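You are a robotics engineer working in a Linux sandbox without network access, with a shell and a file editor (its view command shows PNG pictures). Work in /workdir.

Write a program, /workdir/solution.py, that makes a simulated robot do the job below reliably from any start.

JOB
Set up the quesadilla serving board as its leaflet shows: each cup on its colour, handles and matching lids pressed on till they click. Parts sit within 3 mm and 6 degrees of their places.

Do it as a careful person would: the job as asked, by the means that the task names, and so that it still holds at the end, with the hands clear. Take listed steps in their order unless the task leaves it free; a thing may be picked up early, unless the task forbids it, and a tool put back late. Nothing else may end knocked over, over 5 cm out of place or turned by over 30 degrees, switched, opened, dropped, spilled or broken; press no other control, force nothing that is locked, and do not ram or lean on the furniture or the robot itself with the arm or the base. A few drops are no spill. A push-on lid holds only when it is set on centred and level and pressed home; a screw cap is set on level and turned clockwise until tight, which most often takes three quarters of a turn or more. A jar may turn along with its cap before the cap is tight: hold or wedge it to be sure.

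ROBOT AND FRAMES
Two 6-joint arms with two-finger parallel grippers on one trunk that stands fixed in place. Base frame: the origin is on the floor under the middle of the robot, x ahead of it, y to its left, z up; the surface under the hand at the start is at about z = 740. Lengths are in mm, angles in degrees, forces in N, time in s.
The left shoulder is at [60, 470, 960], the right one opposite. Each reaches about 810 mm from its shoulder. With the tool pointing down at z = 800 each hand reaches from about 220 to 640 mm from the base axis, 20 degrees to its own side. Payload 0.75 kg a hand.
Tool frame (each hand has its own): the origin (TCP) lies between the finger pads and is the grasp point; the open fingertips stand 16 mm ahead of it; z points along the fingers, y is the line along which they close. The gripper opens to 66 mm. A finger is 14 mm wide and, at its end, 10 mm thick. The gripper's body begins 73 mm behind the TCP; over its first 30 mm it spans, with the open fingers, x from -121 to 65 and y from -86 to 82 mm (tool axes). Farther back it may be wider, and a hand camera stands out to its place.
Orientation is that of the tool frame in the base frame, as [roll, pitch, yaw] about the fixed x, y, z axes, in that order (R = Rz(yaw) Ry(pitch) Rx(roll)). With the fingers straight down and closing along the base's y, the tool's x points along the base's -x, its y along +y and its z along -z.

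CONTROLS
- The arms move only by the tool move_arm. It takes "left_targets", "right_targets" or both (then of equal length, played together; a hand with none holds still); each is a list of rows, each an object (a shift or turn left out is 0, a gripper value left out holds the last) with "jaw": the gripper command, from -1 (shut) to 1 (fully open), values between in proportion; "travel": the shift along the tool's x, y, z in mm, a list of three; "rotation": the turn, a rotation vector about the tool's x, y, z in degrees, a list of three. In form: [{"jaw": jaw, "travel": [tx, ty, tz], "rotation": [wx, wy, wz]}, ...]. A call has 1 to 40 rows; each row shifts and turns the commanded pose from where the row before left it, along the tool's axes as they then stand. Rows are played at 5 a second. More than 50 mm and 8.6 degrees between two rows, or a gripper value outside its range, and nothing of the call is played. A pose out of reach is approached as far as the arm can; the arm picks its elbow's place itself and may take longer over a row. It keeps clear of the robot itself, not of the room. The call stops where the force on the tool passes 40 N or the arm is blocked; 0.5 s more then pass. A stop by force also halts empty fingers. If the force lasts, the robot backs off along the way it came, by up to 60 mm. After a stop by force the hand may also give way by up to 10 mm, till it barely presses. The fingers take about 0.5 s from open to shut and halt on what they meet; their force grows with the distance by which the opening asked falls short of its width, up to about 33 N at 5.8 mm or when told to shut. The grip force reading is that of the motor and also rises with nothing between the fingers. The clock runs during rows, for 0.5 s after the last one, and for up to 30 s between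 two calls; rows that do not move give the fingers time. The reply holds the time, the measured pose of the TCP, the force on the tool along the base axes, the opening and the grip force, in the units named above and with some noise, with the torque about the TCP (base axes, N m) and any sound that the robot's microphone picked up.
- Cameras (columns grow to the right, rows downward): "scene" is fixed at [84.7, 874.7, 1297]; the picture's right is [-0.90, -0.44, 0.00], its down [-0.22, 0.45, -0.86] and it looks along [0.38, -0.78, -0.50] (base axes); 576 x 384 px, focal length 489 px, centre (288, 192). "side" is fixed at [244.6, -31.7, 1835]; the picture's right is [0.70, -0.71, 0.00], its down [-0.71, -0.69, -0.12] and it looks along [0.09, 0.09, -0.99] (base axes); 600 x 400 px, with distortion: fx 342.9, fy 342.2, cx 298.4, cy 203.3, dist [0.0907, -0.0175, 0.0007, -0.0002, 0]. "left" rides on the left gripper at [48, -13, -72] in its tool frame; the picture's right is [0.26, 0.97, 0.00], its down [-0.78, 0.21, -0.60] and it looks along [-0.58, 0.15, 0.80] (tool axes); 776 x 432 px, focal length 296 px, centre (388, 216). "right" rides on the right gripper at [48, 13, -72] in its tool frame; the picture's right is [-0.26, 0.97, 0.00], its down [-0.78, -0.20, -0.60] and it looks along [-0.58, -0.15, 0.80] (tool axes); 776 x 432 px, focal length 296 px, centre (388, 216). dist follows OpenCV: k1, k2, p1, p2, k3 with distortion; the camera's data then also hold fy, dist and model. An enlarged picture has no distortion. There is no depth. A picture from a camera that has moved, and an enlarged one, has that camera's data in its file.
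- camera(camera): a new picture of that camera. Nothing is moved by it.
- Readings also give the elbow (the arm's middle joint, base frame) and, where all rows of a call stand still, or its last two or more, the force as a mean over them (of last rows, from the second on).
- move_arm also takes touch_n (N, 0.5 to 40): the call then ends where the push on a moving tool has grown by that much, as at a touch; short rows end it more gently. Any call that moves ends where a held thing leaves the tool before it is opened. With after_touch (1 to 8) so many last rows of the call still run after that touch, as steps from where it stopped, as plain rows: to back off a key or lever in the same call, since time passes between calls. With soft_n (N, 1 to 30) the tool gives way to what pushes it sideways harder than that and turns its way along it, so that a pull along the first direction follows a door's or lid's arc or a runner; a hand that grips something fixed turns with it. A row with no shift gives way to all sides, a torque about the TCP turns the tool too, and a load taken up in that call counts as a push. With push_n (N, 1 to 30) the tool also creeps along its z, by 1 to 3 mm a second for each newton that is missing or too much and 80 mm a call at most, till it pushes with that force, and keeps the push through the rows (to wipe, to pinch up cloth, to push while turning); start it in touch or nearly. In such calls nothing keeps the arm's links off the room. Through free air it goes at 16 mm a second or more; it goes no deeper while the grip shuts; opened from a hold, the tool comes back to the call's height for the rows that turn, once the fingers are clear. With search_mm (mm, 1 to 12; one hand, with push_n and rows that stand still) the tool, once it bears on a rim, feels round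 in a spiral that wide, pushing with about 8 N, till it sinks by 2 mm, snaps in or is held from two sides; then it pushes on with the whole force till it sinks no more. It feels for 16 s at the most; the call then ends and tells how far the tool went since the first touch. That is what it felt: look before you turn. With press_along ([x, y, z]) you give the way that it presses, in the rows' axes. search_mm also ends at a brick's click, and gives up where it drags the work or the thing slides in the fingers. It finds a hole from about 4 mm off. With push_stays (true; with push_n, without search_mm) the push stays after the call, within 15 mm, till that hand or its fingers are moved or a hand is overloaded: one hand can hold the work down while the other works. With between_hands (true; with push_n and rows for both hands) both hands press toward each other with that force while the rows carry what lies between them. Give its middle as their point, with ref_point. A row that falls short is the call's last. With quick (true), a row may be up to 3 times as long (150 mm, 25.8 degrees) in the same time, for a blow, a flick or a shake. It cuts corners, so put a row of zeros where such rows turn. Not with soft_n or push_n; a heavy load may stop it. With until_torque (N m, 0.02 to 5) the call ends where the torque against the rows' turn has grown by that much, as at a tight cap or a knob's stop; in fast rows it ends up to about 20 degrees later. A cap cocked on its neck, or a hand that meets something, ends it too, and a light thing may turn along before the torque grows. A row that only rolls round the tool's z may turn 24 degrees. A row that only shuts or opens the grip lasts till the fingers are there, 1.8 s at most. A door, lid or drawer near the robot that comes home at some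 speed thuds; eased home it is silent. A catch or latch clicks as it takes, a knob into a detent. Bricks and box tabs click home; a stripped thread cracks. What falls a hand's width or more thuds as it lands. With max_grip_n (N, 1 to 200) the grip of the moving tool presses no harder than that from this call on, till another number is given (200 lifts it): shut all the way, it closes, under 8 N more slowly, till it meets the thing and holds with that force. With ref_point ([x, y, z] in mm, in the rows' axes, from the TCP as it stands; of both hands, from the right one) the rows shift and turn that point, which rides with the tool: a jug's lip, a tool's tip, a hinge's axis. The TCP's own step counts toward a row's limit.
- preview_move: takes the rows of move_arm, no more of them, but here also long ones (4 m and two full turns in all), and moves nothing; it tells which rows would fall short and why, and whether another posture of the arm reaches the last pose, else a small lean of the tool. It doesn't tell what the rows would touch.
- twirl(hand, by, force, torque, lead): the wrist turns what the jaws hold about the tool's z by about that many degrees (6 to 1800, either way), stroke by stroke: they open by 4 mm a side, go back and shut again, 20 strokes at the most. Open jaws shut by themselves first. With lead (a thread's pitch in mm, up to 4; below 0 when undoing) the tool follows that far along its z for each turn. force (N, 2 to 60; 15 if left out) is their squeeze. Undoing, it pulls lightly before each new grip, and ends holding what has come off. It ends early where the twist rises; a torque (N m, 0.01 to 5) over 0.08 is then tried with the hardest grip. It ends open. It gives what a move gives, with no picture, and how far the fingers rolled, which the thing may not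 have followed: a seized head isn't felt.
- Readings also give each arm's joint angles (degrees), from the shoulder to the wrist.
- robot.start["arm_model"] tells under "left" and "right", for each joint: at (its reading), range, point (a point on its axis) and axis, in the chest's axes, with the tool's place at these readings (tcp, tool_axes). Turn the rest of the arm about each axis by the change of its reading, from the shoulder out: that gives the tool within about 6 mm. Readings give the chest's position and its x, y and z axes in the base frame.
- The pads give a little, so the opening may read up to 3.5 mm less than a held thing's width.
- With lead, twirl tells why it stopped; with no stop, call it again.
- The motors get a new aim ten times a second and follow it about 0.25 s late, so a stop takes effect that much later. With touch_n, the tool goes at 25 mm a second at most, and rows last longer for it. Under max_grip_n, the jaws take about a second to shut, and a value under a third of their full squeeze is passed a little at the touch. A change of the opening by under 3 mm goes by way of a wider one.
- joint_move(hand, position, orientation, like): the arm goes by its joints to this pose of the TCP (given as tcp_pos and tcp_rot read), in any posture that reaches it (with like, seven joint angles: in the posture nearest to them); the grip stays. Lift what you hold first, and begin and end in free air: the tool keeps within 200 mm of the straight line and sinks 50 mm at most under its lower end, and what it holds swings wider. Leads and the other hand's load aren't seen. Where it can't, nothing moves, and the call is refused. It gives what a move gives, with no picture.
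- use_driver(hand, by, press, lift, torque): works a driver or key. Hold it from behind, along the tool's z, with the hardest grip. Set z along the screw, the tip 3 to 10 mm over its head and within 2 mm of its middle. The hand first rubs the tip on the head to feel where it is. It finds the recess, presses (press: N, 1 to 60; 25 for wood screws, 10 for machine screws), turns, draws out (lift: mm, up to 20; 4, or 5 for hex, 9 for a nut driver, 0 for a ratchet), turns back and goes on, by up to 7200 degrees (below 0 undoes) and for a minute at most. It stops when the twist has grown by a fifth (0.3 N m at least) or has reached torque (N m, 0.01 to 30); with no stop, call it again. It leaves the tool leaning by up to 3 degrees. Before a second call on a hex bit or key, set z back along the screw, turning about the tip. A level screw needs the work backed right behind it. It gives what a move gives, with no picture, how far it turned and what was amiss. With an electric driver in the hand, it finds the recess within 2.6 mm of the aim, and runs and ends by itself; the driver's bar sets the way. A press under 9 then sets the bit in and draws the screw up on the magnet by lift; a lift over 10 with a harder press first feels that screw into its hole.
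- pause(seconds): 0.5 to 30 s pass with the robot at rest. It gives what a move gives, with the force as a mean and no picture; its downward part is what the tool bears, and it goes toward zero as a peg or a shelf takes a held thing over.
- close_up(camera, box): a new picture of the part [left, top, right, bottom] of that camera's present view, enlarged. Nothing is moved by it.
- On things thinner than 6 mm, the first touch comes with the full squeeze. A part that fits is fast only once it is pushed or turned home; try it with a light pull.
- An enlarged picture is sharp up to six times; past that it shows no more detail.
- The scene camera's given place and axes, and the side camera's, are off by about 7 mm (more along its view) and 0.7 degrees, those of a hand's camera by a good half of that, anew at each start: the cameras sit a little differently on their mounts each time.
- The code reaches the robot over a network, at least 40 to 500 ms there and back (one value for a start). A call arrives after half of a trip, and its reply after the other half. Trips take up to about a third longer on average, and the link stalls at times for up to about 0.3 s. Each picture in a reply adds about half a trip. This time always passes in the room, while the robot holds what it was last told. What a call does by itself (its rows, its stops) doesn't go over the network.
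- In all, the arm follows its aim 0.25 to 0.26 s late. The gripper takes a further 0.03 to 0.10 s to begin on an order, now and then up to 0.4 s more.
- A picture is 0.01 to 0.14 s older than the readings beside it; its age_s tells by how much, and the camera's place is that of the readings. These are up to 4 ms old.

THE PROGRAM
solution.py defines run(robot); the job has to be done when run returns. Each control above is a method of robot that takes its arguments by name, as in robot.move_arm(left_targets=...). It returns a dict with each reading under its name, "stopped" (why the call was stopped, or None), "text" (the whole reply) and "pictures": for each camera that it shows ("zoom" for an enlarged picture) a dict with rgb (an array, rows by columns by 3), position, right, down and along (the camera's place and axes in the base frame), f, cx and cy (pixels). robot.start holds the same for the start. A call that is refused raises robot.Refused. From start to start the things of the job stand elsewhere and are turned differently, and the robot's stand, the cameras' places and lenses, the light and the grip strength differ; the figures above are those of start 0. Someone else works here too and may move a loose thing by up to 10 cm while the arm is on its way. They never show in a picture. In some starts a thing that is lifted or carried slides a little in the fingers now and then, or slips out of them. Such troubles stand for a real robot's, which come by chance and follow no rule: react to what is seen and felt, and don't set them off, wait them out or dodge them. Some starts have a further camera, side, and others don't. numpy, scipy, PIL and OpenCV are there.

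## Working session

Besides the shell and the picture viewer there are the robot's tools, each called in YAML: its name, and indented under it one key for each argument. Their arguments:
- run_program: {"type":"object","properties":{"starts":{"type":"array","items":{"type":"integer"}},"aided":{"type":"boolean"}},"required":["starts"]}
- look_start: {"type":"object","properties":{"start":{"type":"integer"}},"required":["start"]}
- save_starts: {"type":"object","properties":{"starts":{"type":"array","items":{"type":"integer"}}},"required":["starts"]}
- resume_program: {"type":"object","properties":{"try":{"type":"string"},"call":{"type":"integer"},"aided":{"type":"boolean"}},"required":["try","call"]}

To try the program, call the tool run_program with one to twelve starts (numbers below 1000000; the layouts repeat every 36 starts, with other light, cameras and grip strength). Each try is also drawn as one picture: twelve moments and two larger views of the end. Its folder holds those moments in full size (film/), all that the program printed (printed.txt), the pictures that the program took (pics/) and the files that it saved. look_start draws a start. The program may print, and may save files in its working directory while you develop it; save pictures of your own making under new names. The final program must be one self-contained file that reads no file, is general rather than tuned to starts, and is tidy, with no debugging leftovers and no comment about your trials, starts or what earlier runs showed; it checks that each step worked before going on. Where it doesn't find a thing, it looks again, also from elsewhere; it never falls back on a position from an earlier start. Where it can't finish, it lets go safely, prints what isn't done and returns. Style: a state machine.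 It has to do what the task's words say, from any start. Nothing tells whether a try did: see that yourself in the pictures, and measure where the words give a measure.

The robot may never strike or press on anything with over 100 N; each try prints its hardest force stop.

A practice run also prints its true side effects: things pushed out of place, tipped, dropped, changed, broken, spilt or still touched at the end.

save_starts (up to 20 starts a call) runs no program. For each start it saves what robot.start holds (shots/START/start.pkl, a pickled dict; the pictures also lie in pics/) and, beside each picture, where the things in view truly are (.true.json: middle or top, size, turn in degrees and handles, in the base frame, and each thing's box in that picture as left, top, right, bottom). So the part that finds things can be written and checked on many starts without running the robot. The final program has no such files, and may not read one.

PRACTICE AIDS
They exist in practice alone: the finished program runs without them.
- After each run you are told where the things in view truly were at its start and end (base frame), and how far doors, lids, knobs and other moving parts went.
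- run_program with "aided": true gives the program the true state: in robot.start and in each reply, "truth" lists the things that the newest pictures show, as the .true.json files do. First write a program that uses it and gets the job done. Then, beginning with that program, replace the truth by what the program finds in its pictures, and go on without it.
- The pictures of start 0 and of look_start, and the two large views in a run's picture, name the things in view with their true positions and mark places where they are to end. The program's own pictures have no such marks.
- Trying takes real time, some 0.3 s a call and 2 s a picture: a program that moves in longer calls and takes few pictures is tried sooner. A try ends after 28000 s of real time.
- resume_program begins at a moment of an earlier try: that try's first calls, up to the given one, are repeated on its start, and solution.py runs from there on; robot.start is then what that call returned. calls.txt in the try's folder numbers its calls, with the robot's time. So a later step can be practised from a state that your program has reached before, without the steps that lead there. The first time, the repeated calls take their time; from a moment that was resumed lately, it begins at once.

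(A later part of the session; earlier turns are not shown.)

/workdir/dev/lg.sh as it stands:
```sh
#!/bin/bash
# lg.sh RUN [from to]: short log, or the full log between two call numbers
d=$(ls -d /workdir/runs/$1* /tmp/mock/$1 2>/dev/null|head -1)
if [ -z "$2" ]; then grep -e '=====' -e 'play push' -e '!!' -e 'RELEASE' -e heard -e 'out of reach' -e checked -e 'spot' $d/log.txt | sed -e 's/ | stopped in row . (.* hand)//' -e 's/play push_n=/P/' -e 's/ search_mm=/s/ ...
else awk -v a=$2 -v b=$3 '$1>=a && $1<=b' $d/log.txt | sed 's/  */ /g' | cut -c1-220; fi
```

View /tmp/m.png

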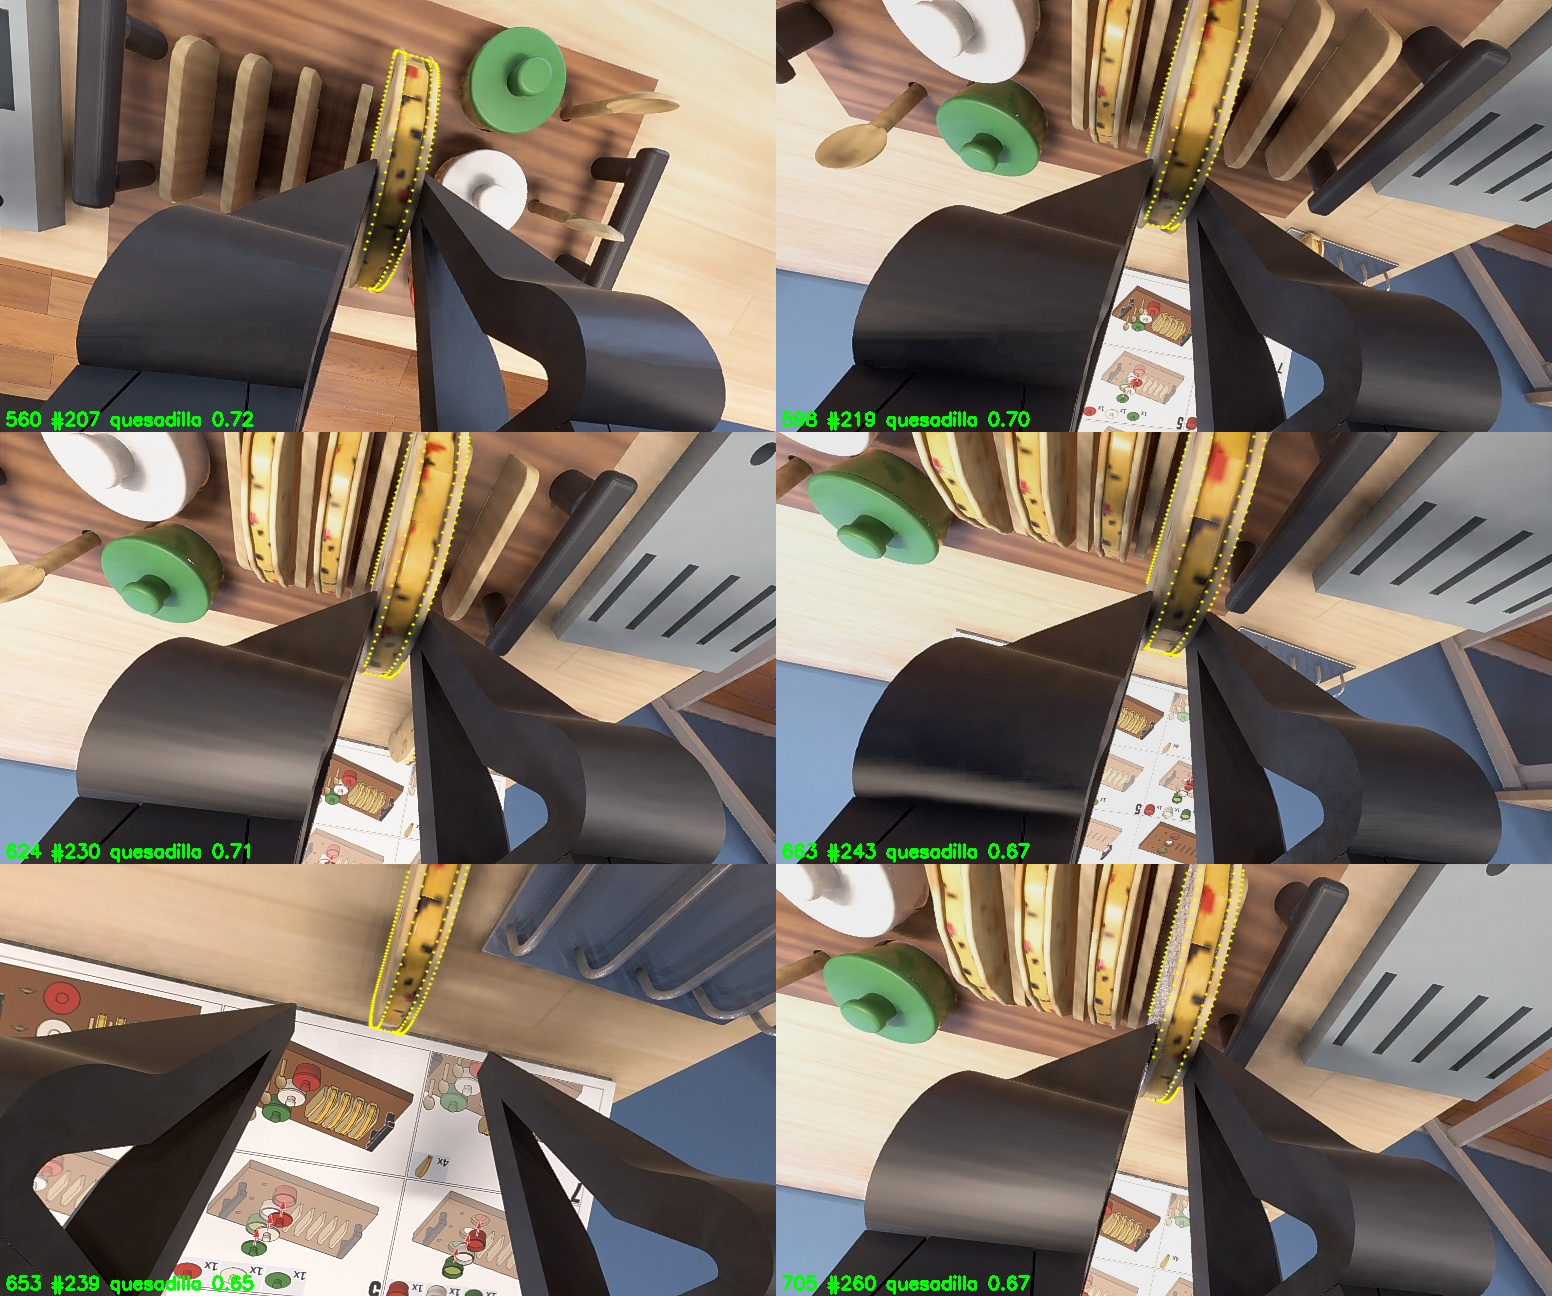

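```bash
cd /workdir/dev; bash lg.sh 018_start9 255 422 | cut -c1-130
```

```text
255 move l 1 [424.3 160.5 867.4] err [-0.8 -1.4 1.7] 0.1 Fz -4.0 op 66.5 
257 move l 13 [ 340.0 500.0 1030.0] err [-2.0 -0.5 3.1] 0.2 Fz -1.9 op 66.5 
258 move r 1 [ 338.8 -499.6 1031.9] err [ 0.7 -0.2 1.0] 0.2 Fz -3.3 op 65.6 
260 move r 13 [ 469.2 -163.4 847.3] err [-1.3 2.6 -0.7] 0.4 Fz 2.9 op 65.6 
261 fit 80 red cup sup 0.85 seen 130 share 1.00 d [ 0.2 0.6 -0.6 -0.0 0.0 0.0] at [ 473.6 -160.3 739.4]
262 move r 3 [ 473.2 -160.5 809.6] err [-0.1 -1.5 -2.4] 0.3 Fz 1.6 op 65.6 
263 fit 81 red cup sup 0.81 seen 130 share 1.00 d [-0.3 -0.1 -0.5 -0.0 0.0 -0.0] at [ 473.3 -160.4 739.5]
263 -- GRASP
264 move r 3 [ 474.1 -159.9 797.8] err [-0.2 -0.4 0.2] 0.2 Fz 1.3 op 65.6 
265 move r 3 [ 475.0 -159.4 782.8] err [-0.4 -0.5 1.6] 0.2 Fz 2.2 op 65.6 
266 move r 3 [ 475.0 -159.4 777.8] err [0.2 0.1 0.9] 0.2 Fz 2.9 op 65.6 
267 play max_grip_n=20 [ 475.6 -159.0 778.7] op 51.0 grip 18.9 F [2.3 1.3 1.7] 
268 move r 3 [ 475.6 -159.0 786.7] err [-0.3 -0.7 -0.8] 0.5 Fz -3.6 op 51.0 
269 move r 5 [ 475.6 -159.0 823.7] err [-1.3 0.5 -1.0] 0.3 Fz -4.9 op 51.0 
269 -- ALIGN
270 move r 12 [363.5 -2.6 875.0] err [ 1.3 -0.1 0.0] 0.3 Fz 1.9 op 51.0 
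271 fit 82 red cup sup 0.73 seen 116 share 0.90 d [ 0.3 -0.0 -0.4 -0.2 -0.3 0.0] at [363.5 -4.2 835.2]
271 fit 83 red cup sup 0.74 seen 116 share 0.90 d [ 1.2 -0.1 -1.1 -0.2 -1.4 0.0] at [364.1 -3.4 834.5]
271 fit 84 board sup 0.75 seen 321 share 0.54 d [-0.3 -0.0 0.6 -0.0 0.1 -0.2] at [425.6 49.5 764.6]
272 move r 8 [363.4 -2.2 815.2] err [-0.9 1.4 0.6] 0.2 Fz 1.4 op 51.0 
273 fit 85 red cup sup 0.76 seen 116 share 0.90 d [ 0.2 -0.0 -0.1 -0.2 -0.2 0.0] at [361.4 -2.6 775.6]
273 fit 86 red cup sup 0.76 seen 116 share 0.90 d [ 0.6 -0.1 -0.4 -0.2 -0.6 0.0] at [361.6 -2.2 775.4]
273 fit 87 board sup 0.70 seen 331 share 0.60 d [-0.0 -0.4 0.6 -0.1 0.1 -0.0] at [425.3 49.5 764.6]
274 move r 2 [363.0 -2.2 810.4] err [-1.2 0.5 0.1] 0.3 Fz 1.1 op 51.0 
274 -- INSERT
275 move r 2 [363.0 -2.2 807.4] err [-1.1 -0.6 -2.7] 0.2 Fz -0.4 op 51.0 
276 move r 2 [363.0 -2.2 799.4] err [-1.2 -0.8 2.7] 0.4 Fz 4.8 op 51.0 
277 move r 3 [363.0 -2.2 796.4] err [0.2 0.8 3.8] 0.2 Fz 5.1 op 51.0 
278 move r 2 [363.0 -2.2 796.4] err [1.1 1.5 2.3] 0.4 Fz 5.9 op 51.0 
279 move r 2 [363.0 -2.2 796.4] err [1.4 2.3 1.6] 0.7 Fz 5.4 op 51.1 
280 move r 2 [363.0 -2.2 796.4] err [2.0 2.3 1.0] 1.2 Fz 9.1 op 51.1 
280 -- RELEASE height 2.0 off [2.4 3.0]
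281 play max_grip_n=200.0 [365.1 0.3 797.2] op 60.1 grip 0.0 F [2.6 4.3 1.0] 
282 move r 3 [365.1 0.3 805.2] err [-2.0 -3.3 -4.6] 0.2 Fz -3.3 op 60.1 
283 move r 4 [365.1 0.3 829.2] err [-1.4 -2.1 -4.0] 0.2 Fz -3.6 op 60.1 
284 move r 3 [361.5 -6.4 866.6] err [-0.1 -0.4 -5.0] 0.3 Fz -2.9 op 65.9 
284 -- CHECK
285 fit 88 board sup 0.64 seen 473 share 0.86 d [ 0.0 0.3 1.2 -0.0 0.1 -0.1] at [425.6 49.5 765.2]
285 fit 89 red cup sup 0.87 seen 129 share 1.00 d [-2.9 0.1 2.7 1.2 12.4 -0.0] at [360.5 -6.3 758.9]
285 checked red cup [ 2.4 -1.6 2.7 -15.8 5.9 149.2] NOT OK
285 ===== red cup from [360.5 -6.3 758.9] to [ 54.0 -63.0] left cost 0.1 lean 8 open 66
286 move r 17 [ 340.0 -500.0 1030.0] err [ 2.1 0.3 -8.8] 0.2 Fz -3.6 op 65.9 
287 move l 1 [ 338.1 499.9 1038.0] err [ 0.1 -0.2 4.5] 1.0 Fz -3.7 op 66.5 
289 move l 16 [370.4 13.6 864.0] err [ 1.4 -0.8 0.7] 0.2 Fz 1.9 op 66.5 
290 fit 90 board sup 0.67 seen 331 share 0.49 d [ 0.2 0.4 0.5 0.0 0.0 -0.0] at [425.9 49.3 764.5]
290 fit 91 red cup sup 0.58 seen 131 share 1.00 d [-1.0 0.1 0.0 0.0 0.0 0.0] at [360.2 -7.2 758.4]
291 move l 3 [367.2 3.0 827.2] err [ 0.3 -1.1 2.7] 0.5 Fz 1.6 op 66.5 
292 fit 92 board sup 0.66 seen 272 share 0.42 d [ 0.5 -0.3 0.7 -0.0 0.0 -0.2] at [425.6 48.8 764.7]
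292 fit 93 red cup sup 0.56 seen 130 share 1.00 d [-0.3 -0.2 0.0 0.0 0.0 0.0] at [359.7 -7.8 758.7]
292 -- GRASP
293 move l 4 [365.9 -0.6 816.1] err [-0.1 -1.3 0.6] 0.8 Fz 2.6 op 66.5 
294 move l 3 [365.1 -3.1 801.5] err [-1.1 0.6 -2.9] 0.3 Fz 1.0 op 66.5 
295 move l 1 [365.1 -3.1 796.5] err [-1.7 0.7 -1.1] 0.2 Fz 1.0 op 66.5 
296 move l 1 [365.1 -3.1 795.1] err [-0.2 1.6 -0.5] 0.2 Fz 0.9 op 66.5 
297 play max_grip_n=20 [364.9 -1.5 794.6] op 50.7 grip 19.8 F [-1.4 2.2 0.0] 
298 move l 3 [364.9 -1.5 802.6] err [ 0.8 1.3 -2.4] 0.7 Fz -4.5 op 50.7 
299 move l 5 [364.9 -1.5 839.6] err [ 1.0 2.0 -1.0] 0.6 Fz -4.6 op 50.7 
299 -- ALIGN
300 move l 9 [362.0 -4.5 872.5] err [ 0.4 -0.6 -1.2] 0.3 Fz 0.8 op 50.7 
301 fit 94 red cup sup 0.60 seen 117 share 0.91 d [-0.8 -0.2 -0.4 -0.3 1.6 0.0] at [362.0 -4.2 834.1]
301 fit 95 red cup sup 0.63 seen 117 share 0.90 d [-1.8 -0.2 0.3 -0.3 2.7 0.0] at [361.4 -3.3 834.8]
301 fit 96 board sup 0.67 seen 230 share 0.38 d [-0.5 0.7 0.7 -0.0 -0.1 0.1] at [426.3 49.4 764.7]
302 move l 8 [362.6 -3.9 812.9] err [-1.5 0.0 -1.8] 0.3 Fz 0.5 op 50.7 
303 fit 97 red cup sup 0.63 seen 117 share 0.90 d [-0.3 -0.0 0.1 -0.2 0.5 -0.0] at [361.2 -3.8 774.0]
303 fit 98 red cup sup 0.65 seen 117 share 0.90 d [-0.7 -0.1 0.4 -0.2 1.0 -0.0] at [360.9 -3.5 774.3]
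303 fit 99 board sup 0.63 seen 196 share 0.35 d [ 0.5 -0.6 1.0 -0.1 -0.1 -0.0] at [425.7 48.8 765.0]
304 move l 2 [362.0 -4.4 808.2] err [-0.3 1.2 -2.4] 0.3 Fz 1.8 op 50.7 
304 -- INSERT
305 move l 1 [362.0 -4.4 805.2] err [-0.1 1.0 0.4] 0.3 Fz 1.4 op 50.7 
306 move l 3 [362.0 -4.4 797.2] err [0.2 0.2 0.0] 0.3 Fz 0.4 op 50.7 
307 move l 2 [362.0 -4.4 794.2] err [-0.1 1.1 -1.7] 0.5 Fz 0.2 op 50.7 
308 move l 2 [362.0 -4.4 792.1] err [0.4 0.4 0.4] 0.3 Fz -0.4 op 50.7 
308 -- RELEASE height -0.6 off [0.4 0.6]
309 play max_grip_n=200.0 [362.2 -4.5 792.4] op 60.8 grip 0.1 F [ 1.0 -1.3 1.4] 
310 move l 3 [362.2 -4.5 800.4] err [-1.8 1.3 -1.6] 0.9 Fz -4.0 op 60.8 
311 move l 4 [362.2 -4.5 824.4] err [ 0.8 -2.4 1.0] 0.1 Fz -3.3 op 60.8 
312 move l 3 [357.9 2.8 861.7] err [ 1.6 -3.9 3.8] 0.1 Fz -1.5 op 65.7 
312 -- CHECK
313 fit 100 board sup 0.68 seen 359 share 0.58 d [-0.6 0.5 0.9 -0.0 -0.0 0.0] at [426.3 49.4 764.9]
313 fit 101 red cup sup 0.68 seen 129 share 1.00 d [-3.0 -2.6 -0.3 -4.4 4.6 -0.0] at [359.0 -2.6 755.6]
313 checked red cup [-1.3 -3.7 -0.3 -5.5 3.3 30.0] NOT OK
313 ===== red cup from [359.0 -2.6 755.6] to [ 54.0 -63.0] right cost 0.1 lean 8 open 66
314 move l 17 [ 340.0 500.0 1030.0] err [ 1.7 -2.0 4.9] 0.4 Fz -2.6 op 65.7 
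315 move r 1 [ 342.5 -500.6 1026.3] err [-1.5 -0.3 7.6] 1.1 Fz -2.7 op 65.9 
317 move r 17 [364.7 -8.9 863.2] err [-1.2 -1.2 -1.5] 0.4 Fz 0.8 op 65.9 
318 fit 102 board sup 0.70 seen 445 share 0.80 d [-0.0 -0.2 0.7 -0.0 0.1 0.1] at [426.0 49.4 764.7]
318 fit 103 red cup sup 0.70 seen 130 share 1.00 d [0.5 0.2 0.0 0.0 0.0 0.0] at [359.2 -3.0 755.3]
319 move r 3 [364.7 -5.2 825.2] err [0.1 0.2 0.9] 0.3 Fz 1.6 op 65.9 
320 fit 104 board sup 0.69 seen 418 share 0.77 d [-0.1 -0.2 0.7 -0.0 0.1 -0.1] at [425.8 49.5 764.7]
320 fit 105 red cup sup 0.64 seen 130 share 1.00 d [ 0.2 -0.0 0.0 0.0 0.0 0.0] at [358.9 -3.1 755.2]
320 -- GRASP
321 move r 4 [364.5 -4.0 813.2] err [-2.0 -1.3 -1.6] 0.6 Fz 1.4 op 65.9 
322 move r 3 [364.4 -2.9 798.3] err [-1.7 -1.7 -3.5] 0.9 Fz 2.3 op 65.9 
323 move r 2 [364.4 -2.9 793.3] err [-1.2 -1.1 -0.6] 0.9 Fz 2.5 op 65.9 
324 play max_grip_n=20 [363.6 -3.5 792.6] op 51.5 grip 18.7 F [-0.5 -3.3 -0.2] 
325 move r 3 [363.6 -3.5 800.6] err [-0.4 1.1 0.0] 0.9 Fz -4.1 op 51.5 
326 move r 5 [363.6 -3.5 837.6] err [2.3 1.8 2.8] 0.3 Fz -3.6 op 51.5 
326 -- ALIGN
327 move r 8 [362.4 -3.6 873.4] err [2.3 0.6 2.9] 0.4 Fz 1.9 op 51.5 
328 fit 106 red cup sup 0.59 seen 125 share 0.96 d [ 0.2 -0.8 0.6 -0.9 -2.3 0.0] at [365.1 -3.2 839.4]
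328 fit 107 red cup sup 0.62 seen 125 share 0.96 d [ 1.3 -0.8 0.2 -0.8 -4.2 -0.0] at [365.7 -2.3 838.9]
328 fit 108 board sup 0.77 seen 309 share 0.52 d [-0.2 -0.3 0.6 -0.0 0.1 0.2] at [425.5 49.7 764.6]
329 move r 8 [362.8 -2.3 812.5] err [1.6 0.8 0.9] 0.1 Fz 1.2 op 51.5 
330 fit 109 red cup sup 0.63 seen 125 share 0.96 d [ 0.2 -0.8 0.2 -1.2 -0.7 -0.0] at [363.5 -2.9 776.1]
330 fit 110 red cup sup 0.62 seen 126 share 0.97 d [ 0.7 -0.8 -0.1 -1.2 -1.5 0.0] at [363.8 -2.5 775.9]
330 fit 111 board sup 0.70 seen 329 share 0.60 d [ 0.1 -0.6 0.2 -0.1 0.1 -0.1] at [424.8 49.6 764.2]
331 move r 3 [362.4 -2.2 807.1] err [-1.7 -3.4 -3.6] 1.2 Fz 0.0 op 51.5 
331 -- INSERT
332 move r 3 [362.4 -2.2 804.1] err [-0.0 -1.2 -1.8] 1.1 Fz 1.1 op 51.5 
333 move r 3 [362.4 -2.2 796.1] err [0.2 1.2 2.0] 0.9 Fz 8.5 op 51.5 
334 move r 3 [362.4 -2.2 793.1] err [-0.5 -0.3 1.9] 1.0 Fz 10.6 op 51.5 
335 move r 3 [362.4 -2.2 793.1] err [-0.6 -0.3 1.9] 1.3 Fz 8.2 op 51.5 
336 move r 3 [362.4 -2.2 793.1] err [2.1 2.7 5.8] 0.1 Fz -0.9 op 51.5 
337 move r 3 [362.4 -2.2 793.1] err [2.1 2.6 5.8] 0.4 Fz 1.7 op 51.5 
337 !! INSERT: the red cup does not go down into its place
337 -- RECOVER
339 move r 3 [364.5 0.4 806.8] err [2.0 0.2 1.7] 0.6 Fz -3.3 op 51.5 
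340 move r 5 [364.5 0.4 838.8] err [-1.3 0.0 -3.1] 0.2 Fz -3.7 op 51.5 
340 -- ALIGN
341 move r 2 [363.2 0.4 885.0] err [-1.7 -2.0 -1.1] 0.2 Fz -4.5 op 51.5 
343 move r 6 [362.8 -2.5 872.6] err [-0.5 0.3 -0.4] 0.2 Fz 1.9 op 51.5 
344 fit 112 red cup sup 0.56 seen 124 share 0.95 d [-0.7 -0.5 -0.6 -0.8 2.2 0.0] at [360.4 -4.0 834.6]
344 fit 113 red cup sup 0.58 seen 124 share 0.95 d [-2.1 -0.4 0.1 -0.8 4.0 -0.0] at [359.3 -4.9 835.4]
344 fit 114 board sup 0.77 seen 246 share 0.44 d [-0.0 0.9 0.5 -0.0 0.0 0.0] at [425.7 49.6 764.5]
345 move r 8 [363.2 -3.1 813.0] err [-0.8 -0.7 -3.9] 0.5 Fz 1.0 op 51.5 
346 fit 115 red cup sup 0.67 seen 123 share 0.95 d [-0.4 -0.7 0.1 -1.0 0.6 -0.0] at [361.3 -5.3 771.8]
346 fit 116 red cup sup 0.68 seen 124 share 0.95 d [-1.1 -0.6 0.5 -1.0 1.5 0.0] at [360.7 -5.8 772.2]
346 fit 117 board sup 0.68 seen 260 share 0.50 d [-0.0 -0.5 0.9 -0.1 0.1 -0.0] at [425.3 49.6 764.9]
347 move r 2 [362.7 -3.1 808.3] err [1.5 1.9 6.7] 0.4 Fz -2.9 op 51.5 
347 -- INSERT
348 move r 4 [362.7 -3.1 805.3] err [-0.1 -0.8 -0.4] 0.1 Fz 0.8 op 51.5 
349 move r 3 [362.7 -3.1 797.3] err [ 0.0 -0.8 1.0] 0.2 Fz 2.4 op 51.5 
350 move r 2 [362.7 -3.1 794.3] err [-0.6 -0.3 0.7] 0.2 Fz 3.5 op 51.5 
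350 -- RELEASE height 1.7 off [-0.6 -0.3]
351 play max_grip_n=200.0 [361.7 -3.6 794.9] op 60.3 grip 0.1 F [-1.3 -2.7 0.5] 
352 move r 3 [361.7 -3.6 802.9] err [-0.2 -0.4 2.0] 0.5 Fz -2.4 op 60.3 
353 move r 4 [361.7 -3.6 826.9] err [-0.1 -0.0 1.1] 0.4 Fz -3.5 op 60.3 
354 move r 3 [358.1 -8.4 864.5] err [-0.2 0.6 0.4] 0.5 Fz -2.9 op 66.2 
354 -- CHECK
355 fit 118 board sup 0.67 seen 464 share 0.82 d [ 0.3 0.8 1.0 -0.0 0.1 0.0] at [426.1 49.3 765.0]
355 fit 119 red cup sup 0.94 seen 130 share 1.00 d [-0.3 -0.9 -0.6 -0.2 0.2 0.0] at [363.1 -5.0 755.3]
355 checked red cup [ 0.8 0.4 -0.6 -0.3 -0.1 135.0] ok
355 ===== white cup from [ 723.1 -187.4 739.7] to [54.0 0.0] right cost 8.0 lean 48 open 66
356 move r 14 [ 687.1 -208.2 830.6] err [ 3.4 -2.2 -2.1] 0.2 Fz 2.6 op 66.2 
357 fit 120 white cup sup 0.72 seen 123 share 1.00 d [-0.5 1.9 0.2 0.0 -0.0 0.0] at [ 722.7 -185.5 740.2]
358 move r 3 [ 707.2 -194.4 803.7] err [-2.1 1.5 -2.2] 0.7 Fz 2.2 op 66.2 
359 fit 121 white cup sup 0.66 seen 117 share 1.00 d [-0.5 -0.5 -0.1 0.0 -0.0 0.0] at [ 722.1 -186.0 739.9]
359 -- GRASP
360 move r 3 [ 713.1 -191.2 794.7] err [-2.2 -0.4 -1.4] 0.7 Fz 1.6 op 66.2 
361 move r 3 [ 718.2 -188.2 782.3] err [ 0.2 0.8 -0.8] 0.7 Fz 3.1 op 66.2 
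362 move r 2 [ 718.2 -188.2 777.3] err [ 0.8 -0.9 -0.1] 0.5 Fz 2.1 op 66.2 
363 play max_grip_n=20 [ 718.5 -188.1 777.4] op 51.2 grip 19.0 F [-5.4 -1.2 1.4] 
364 move r 3 [ 718.5 -188.1 785.4] err [-1.4 -1.2 -3.2] 1.0 Fz -5.5 op 51.2 
365 move r 5 [ 718.5 -188.1 822.4] err [-0.2 2.1 -1.0] 0.7 Fz -4.2 op 51.2 
365 -- ALIGN
366 move r 17 [421.5 -5.8 873.1] err [ 0.7 -1.0 0.7] 0.2 Fz 0.6 op 51.2 
367 fit 122 white cup sup 0.47 seen 100 share 0.94 d [-0.5 0.2 0.1 0.6 1.8 -0.0] at [426.0 -5.6 836.7]
367 fit 123 white cup sup 0.58 seen 93 share 0.90 d [-8.2 0.5 -4.7 1.1 15.1 0.0] at [418.4 -7.3 831.9]
367 fit 124 board sup 0.70 seen 110 share 0.19 d [-1.4 -2.0 0.6 0.0 0.1 0.1] at [424.1 50.7 764.6]
368 move r 10 [416.9 -4.8 817.2] err [2.0 3.1 1.9] 0.7 Fz 1.7 op 51.2 
369 fit 125 white cup sup 0.58 seen 94 share 0.91 d [-0.1 0.6 0.1 1.2 -0.1 0.0] at [425.5 -0.1 777.3]
369 fit 126 white cup sup 0.59 seen 94 share 0.91 d [-0.7 0.7 0.1 1.2 -0.1 -0.0] at [424.8 -0.2 777.3]
369 fit 127 board sup 0.59 seen 190 share 0.40 d [-0.1 -0.8 -0.1 -0.2 0.0 0.1] at [423.3 50.8 763.9]
370 move r 3 [416.4 -4.8 811.5] err [-0.2 2.2 -0.1] 0.5 Fz 0.7 op 51.2 
370 -- INSERT
371 move r 2 [416.4 -4.8 808.5] err [-0.2 -0.2 0.7] 0.2 Fz 0.4 op 51.2 
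372 move r 3 [416.4 -4.8 800.5] err [ 1.0 -1.8 -0.1] 0.3 Fz 2.8 op 51.2 
373 move r 2 [416.4 -4.8 797.5] err [-0.3 -0.2 -0.8] 0.3 Fz 2.0 op 51.2 
373 -- RELEASE height 0.1 off [-0.4 -0.3]
374 play max_grip_n=200.0 [416.1 -5.2 796.4] op 60.1 grip 0.0 F [-1.3 -3.3 1.7] 
375 move r 3 [416.1 -5.2 804.4] err [0.2 1.5 3.0] 0.5 Fz -4.3 op 60.1 
376 move r 4 [416.1 -5.2 828.4] err [-1.1 0.9 3.1] 0.5 Fz -3.4 op 60.1 
377 move r 3 [373.2 -15.8 839.9] err [ 0.4 -0.5 1.5] 0.4 Fz -4.6 op 65.9 
377 -- CHECK
378 fit 128 board sup 0.58 seen 300 share 0.65 d [-0.3 -0.9 0.7 0.0 0.1 -0.0] at [422.4 51.2 764.7]
378 fit 129 white cup sup 0.70 seen 113 share 1.00 d [ 1.5 -1.1 -0.1 0.7 0.4 0.0] at [423.9 -3.5 755.5]
378 checked white cup [ 0.7 1.7 -0.1 0.1 0.9 105.0] ok
378 ===== green cup from [ 391.9 -213.6 739.5] to [54.0 63.0] right cost 1.3 lean 24 open 66
379 move r 21 [ 397.3 -233.8 843.7] err [ 1.3 -0.8 3.1] 0.4 Fz 1.9 op 65.9 
380 fit 130 green cup sup 0.78 seen 128 share 1.00 d [-0.9 0.0 -0.8 -0.0 -0.0 0.0] at [ 391.0 -213.6 739.2]
381 move r 3 [ 393.1 -221.2 808.2] err [ 0.7 -0.6 0.7] 0.3 Fz 2.0 op 65.9 
382 fit 131 green cup sup 0.69 seen 129 share 1.00 d [-0.4 0.4 -0.9 -0.1 0.0 0.0] at [ 390.6 -213.2 739.1]
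382 -- GRASP
383 move r 4 [ 391.6 -216.9 797.0] err [-0.5 0.7 -0.0] 0.3 Fz 2.5 op 65.9 
384 move r 3 [ 390.7 -213.8 782.7] err [-0.8 -0.2 0.4] 0.2 Fz 1.7 op 65.9 
385 move r 3 [ 390.7 -213.8 777.7] err [-1.6 0.1 -0.6] 0.4 Fz 2.6 op 65.9 
386 play max_grip_n=20 [ 389.6 -213.4 777.8] op 50.7 grip 19.0 F [-2.5 -2.1 2.3] 
387 move r 3 [ 389.6 -213.4 785.8] err [-2.9 -1.1 -3.3] 1.0 Fz -4.8 op 50.7 
388 move r 5 [ 389.6 -213.4 822.8] err [ 1.1 0.1 -2.1] 0.5 Fz -4.5 op 50.7 
388 -- ALIGN
389 move r 16 [485.0 -3.3 873.7] err [ 2.1 0.1 -2.4] 0.3 Fz 1.7 op 50.7 
390 fit 132 green cup sup 0.70 seen 115 share 0.91 d [-0.3 -0.2 -0.4 -0.2 0.3 -0.0] at [487.0 -3.2 833.1]
390 fit 133 green cup sup 0.71 seen 115 share 0.91 d [-0.4 -0.2 -0.4 -0.2 0.4 -0.0] at [486.9 -3.3 833.1]
390 fit 134 board sup 0.67 seen 153 share 0.27 d [ 0.7 3.1 0.7 -0.0 0.1 -0.3] at [425.6 50.5 764.7]
391 move r 8 [488.0 -4.2 814.0] err [ 1.0 -1.7 -1.2] 0.5 Fz 1.2 op 50.7 
392 fit 135 green cup sup 0.70 seen 115 share 0.91 d [-0.2 -0.2 0.1 -0.3 0.1 -0.0] at [489.2 -6.2 774.4]
392 fit 136 green cup sup 0.70 seen 115 share 0.91 d [-0.3 -0.2 0.2 -0.2 0.2 -0.0] at [489.1 -6.3 774.4]
392 fit 137 board sup 0.70 seen 77 share 0.14 d [-0.2 0.5 0.8 -0.1 0.1 -0.5] at [426.1 50.7 764.8]
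393 move r 2 [488.1 -4.4 808.9] err [-0.7 -1.1 -4.6] 0.7 Fz 1.4 op 50.7 
393 -- INSERT
394 move r 2 [488.1 -4.4 805.9] err [-2.1 -0.3 -3.5] 0.9 Fz -0.4 op 50.7 
395 move r 2 [488.1 -4.4 802.0] err [-0.6 -0.7 -1.3] 1.1 Fz 0.9 op 50.7 
396 move r 2 [488.1 -4.4 797.9] err [1.5 0.4 1.5] 0.9 Fz 0.4 op 50.7 
397 move r 2 [488.1 -4.4 794.9] err [1.8 1.0 3.2] 0.7 Fz 0.5 op 50.7 
398 move r 2 [488.1 -4.4 794.9] err [-0.2 3.0 6.9] 0.4 Fz -3.1 op 50.7 
399 move r 4 [488.1 -4.4 794.9] err [1.7 0.8 6.8] 0.2 Fz -2.5 op 50.7 
400 move r 3 [488.1 -4.4 794.9] err [2.2 0.9 7.4] 0.3 Fz -1.3 op 50.7 
401 play push_n=3 [494.2 1.1 801.5] op 50.7 grip 18.7 F [-3.3 -4.5 3.2] 
401 !! INSERT: the green cup does not go down into its place
401 -- RECOVER
403 move r 3 [494.3 1.2 809.5] err [1.1 0.9 4.7] 0.6 Fz -3.7 op 50.7 
404 move r 5 [494.3 1.2 841.5] err [1.3 0.2 7.6] 1.1 Fz -4.3 op 50.7 
404 -- ALIGN
405 move r 2 [495.7 1.5 887.4] err [-0.8 -0.0 6.7] 1.3 Fz -4.8 op 50.7 
407 move r 4 [488.1 -4.4 874.0] err [-2.2 1.0 -2.2] 0.4 Fz 2.0 op 50.7 
408 fit 138 green cup sup 0.71 seen 115 share 0.91 d [-0.0 -0.2 -0.0 -0.2 0.1 0.0] at [485.8 -3.5 833.4]
408 fit 139 green cup sup 0.71 seen 115 share 0.91 d [-0.0 -0.2 -0.0 -0.2 0.1 0.0] at [485.8 -3.5 833.4]
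408 fit 140 board sup 0.67 seen 156 share 0.27 d [ 0.5 -0.3 0.4 -0.0 0.1 0.4] at [425.8 50.2 764.4]
409 move r 8 [488.1 -4.5 813.6] err [-0.3 -1.3 -2.5] 0.4 Fz 0.1 op 50.7 
410 fit 141 green cup sup 0.70 seen 115 share 0.91 d [-0.1 -0.2 0.1 -0.2 0.0 -0.0] at [487.5 -6.4 772.8]
410 fit 142 green cup sup 0.70 seen 115 share 0.91 d [-0.2 -0.2 0.1 -0.2 0.1 0.0] at [487.5 -6.4 772.8]
410 fit 143 board sup 0.70 seen 78 share 0.14 d [-0.3 -0.1 0.1 -0.1 0.1 -0.5] at [425.7 50.5 764.1]
411 move r 2 [487.7 -4.7 808.1] err [-1.3 -0.7 -2.5] 0.5 Fz 0.8 op 50.7 
411 -- INSERT
412 move r 2 [487.7 -4.7 805.1] err [-1.2 -2.0 -1.6] 0.7 Fz -0.3 op 50.7 
413 move r 2 [487.7 -4.7 803.2] err [-0.3 -1.3 -1.9] 1.0 Fz 0.9 op 50.7 
414 move r 3 [487.7 -4.7 801.0] err [ 0.1 -0.3 -0.6] 1.2 Fz 0.7 op 50.7 
415 move r 2 [487.7 -4.7 797.1] err [0.9 0.9 3.5] 0.7 Fz 1.3 op 50.7 
416 move r 3 [487.7 -4.7 794.1] err [1.1 1.1 3.5] 0.6 Fz 0.7 op 50.7 
417 move r 2 [487.7 -4.7 794.1] err [ 0.1 0.1 -0.9] 0.5 Fz 1.2 op 50.7 
417 -- RELEASE height 0.1 off [-0.1 -0.2]
418 play max_grip_n=200.0 [487.0 -4.8 791.8] op 60.6 grip 0.1 F [1.3 1.1 0.8] 
419 move r 3 [487.0 -4.8 799.8] err [-0.3 -0.2 1.4] 0.7 Fz -3.5 op 60.6 
420 move r 4 [487.0 -4.8 823.8] err [1.5 1.4 5.1] 0.3 Fz -3.7 op 60.6 
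421 move r 3 [472.5 -19.0 857.5] err [0.5 1.3 5.6] 0.3 Fz -3.2 op 65.9 
421 -- CHECK
422 fit 144 board sup 0.68 seen 202 share 0.35 d [ 0.5 -0.6 1.0 -0.1 0.1 0.6] at [425.1 50.0 765.0]
422 fit 145 green cup sup 0.79 seen 129 share 1.00 d [ 0.3 0.0 -1.3 0.7 0.2 -0.0] at [487.7 -4.5 754.6]
422 checked green cup [ -0.2 0.2 -1.3 0.1 0.9 135.0] ok
422 ===== red lid from [ 577.9 -322.3 739.5] to [ 54.0 -63.0] right cost 0.1 lean 8 open 34
```

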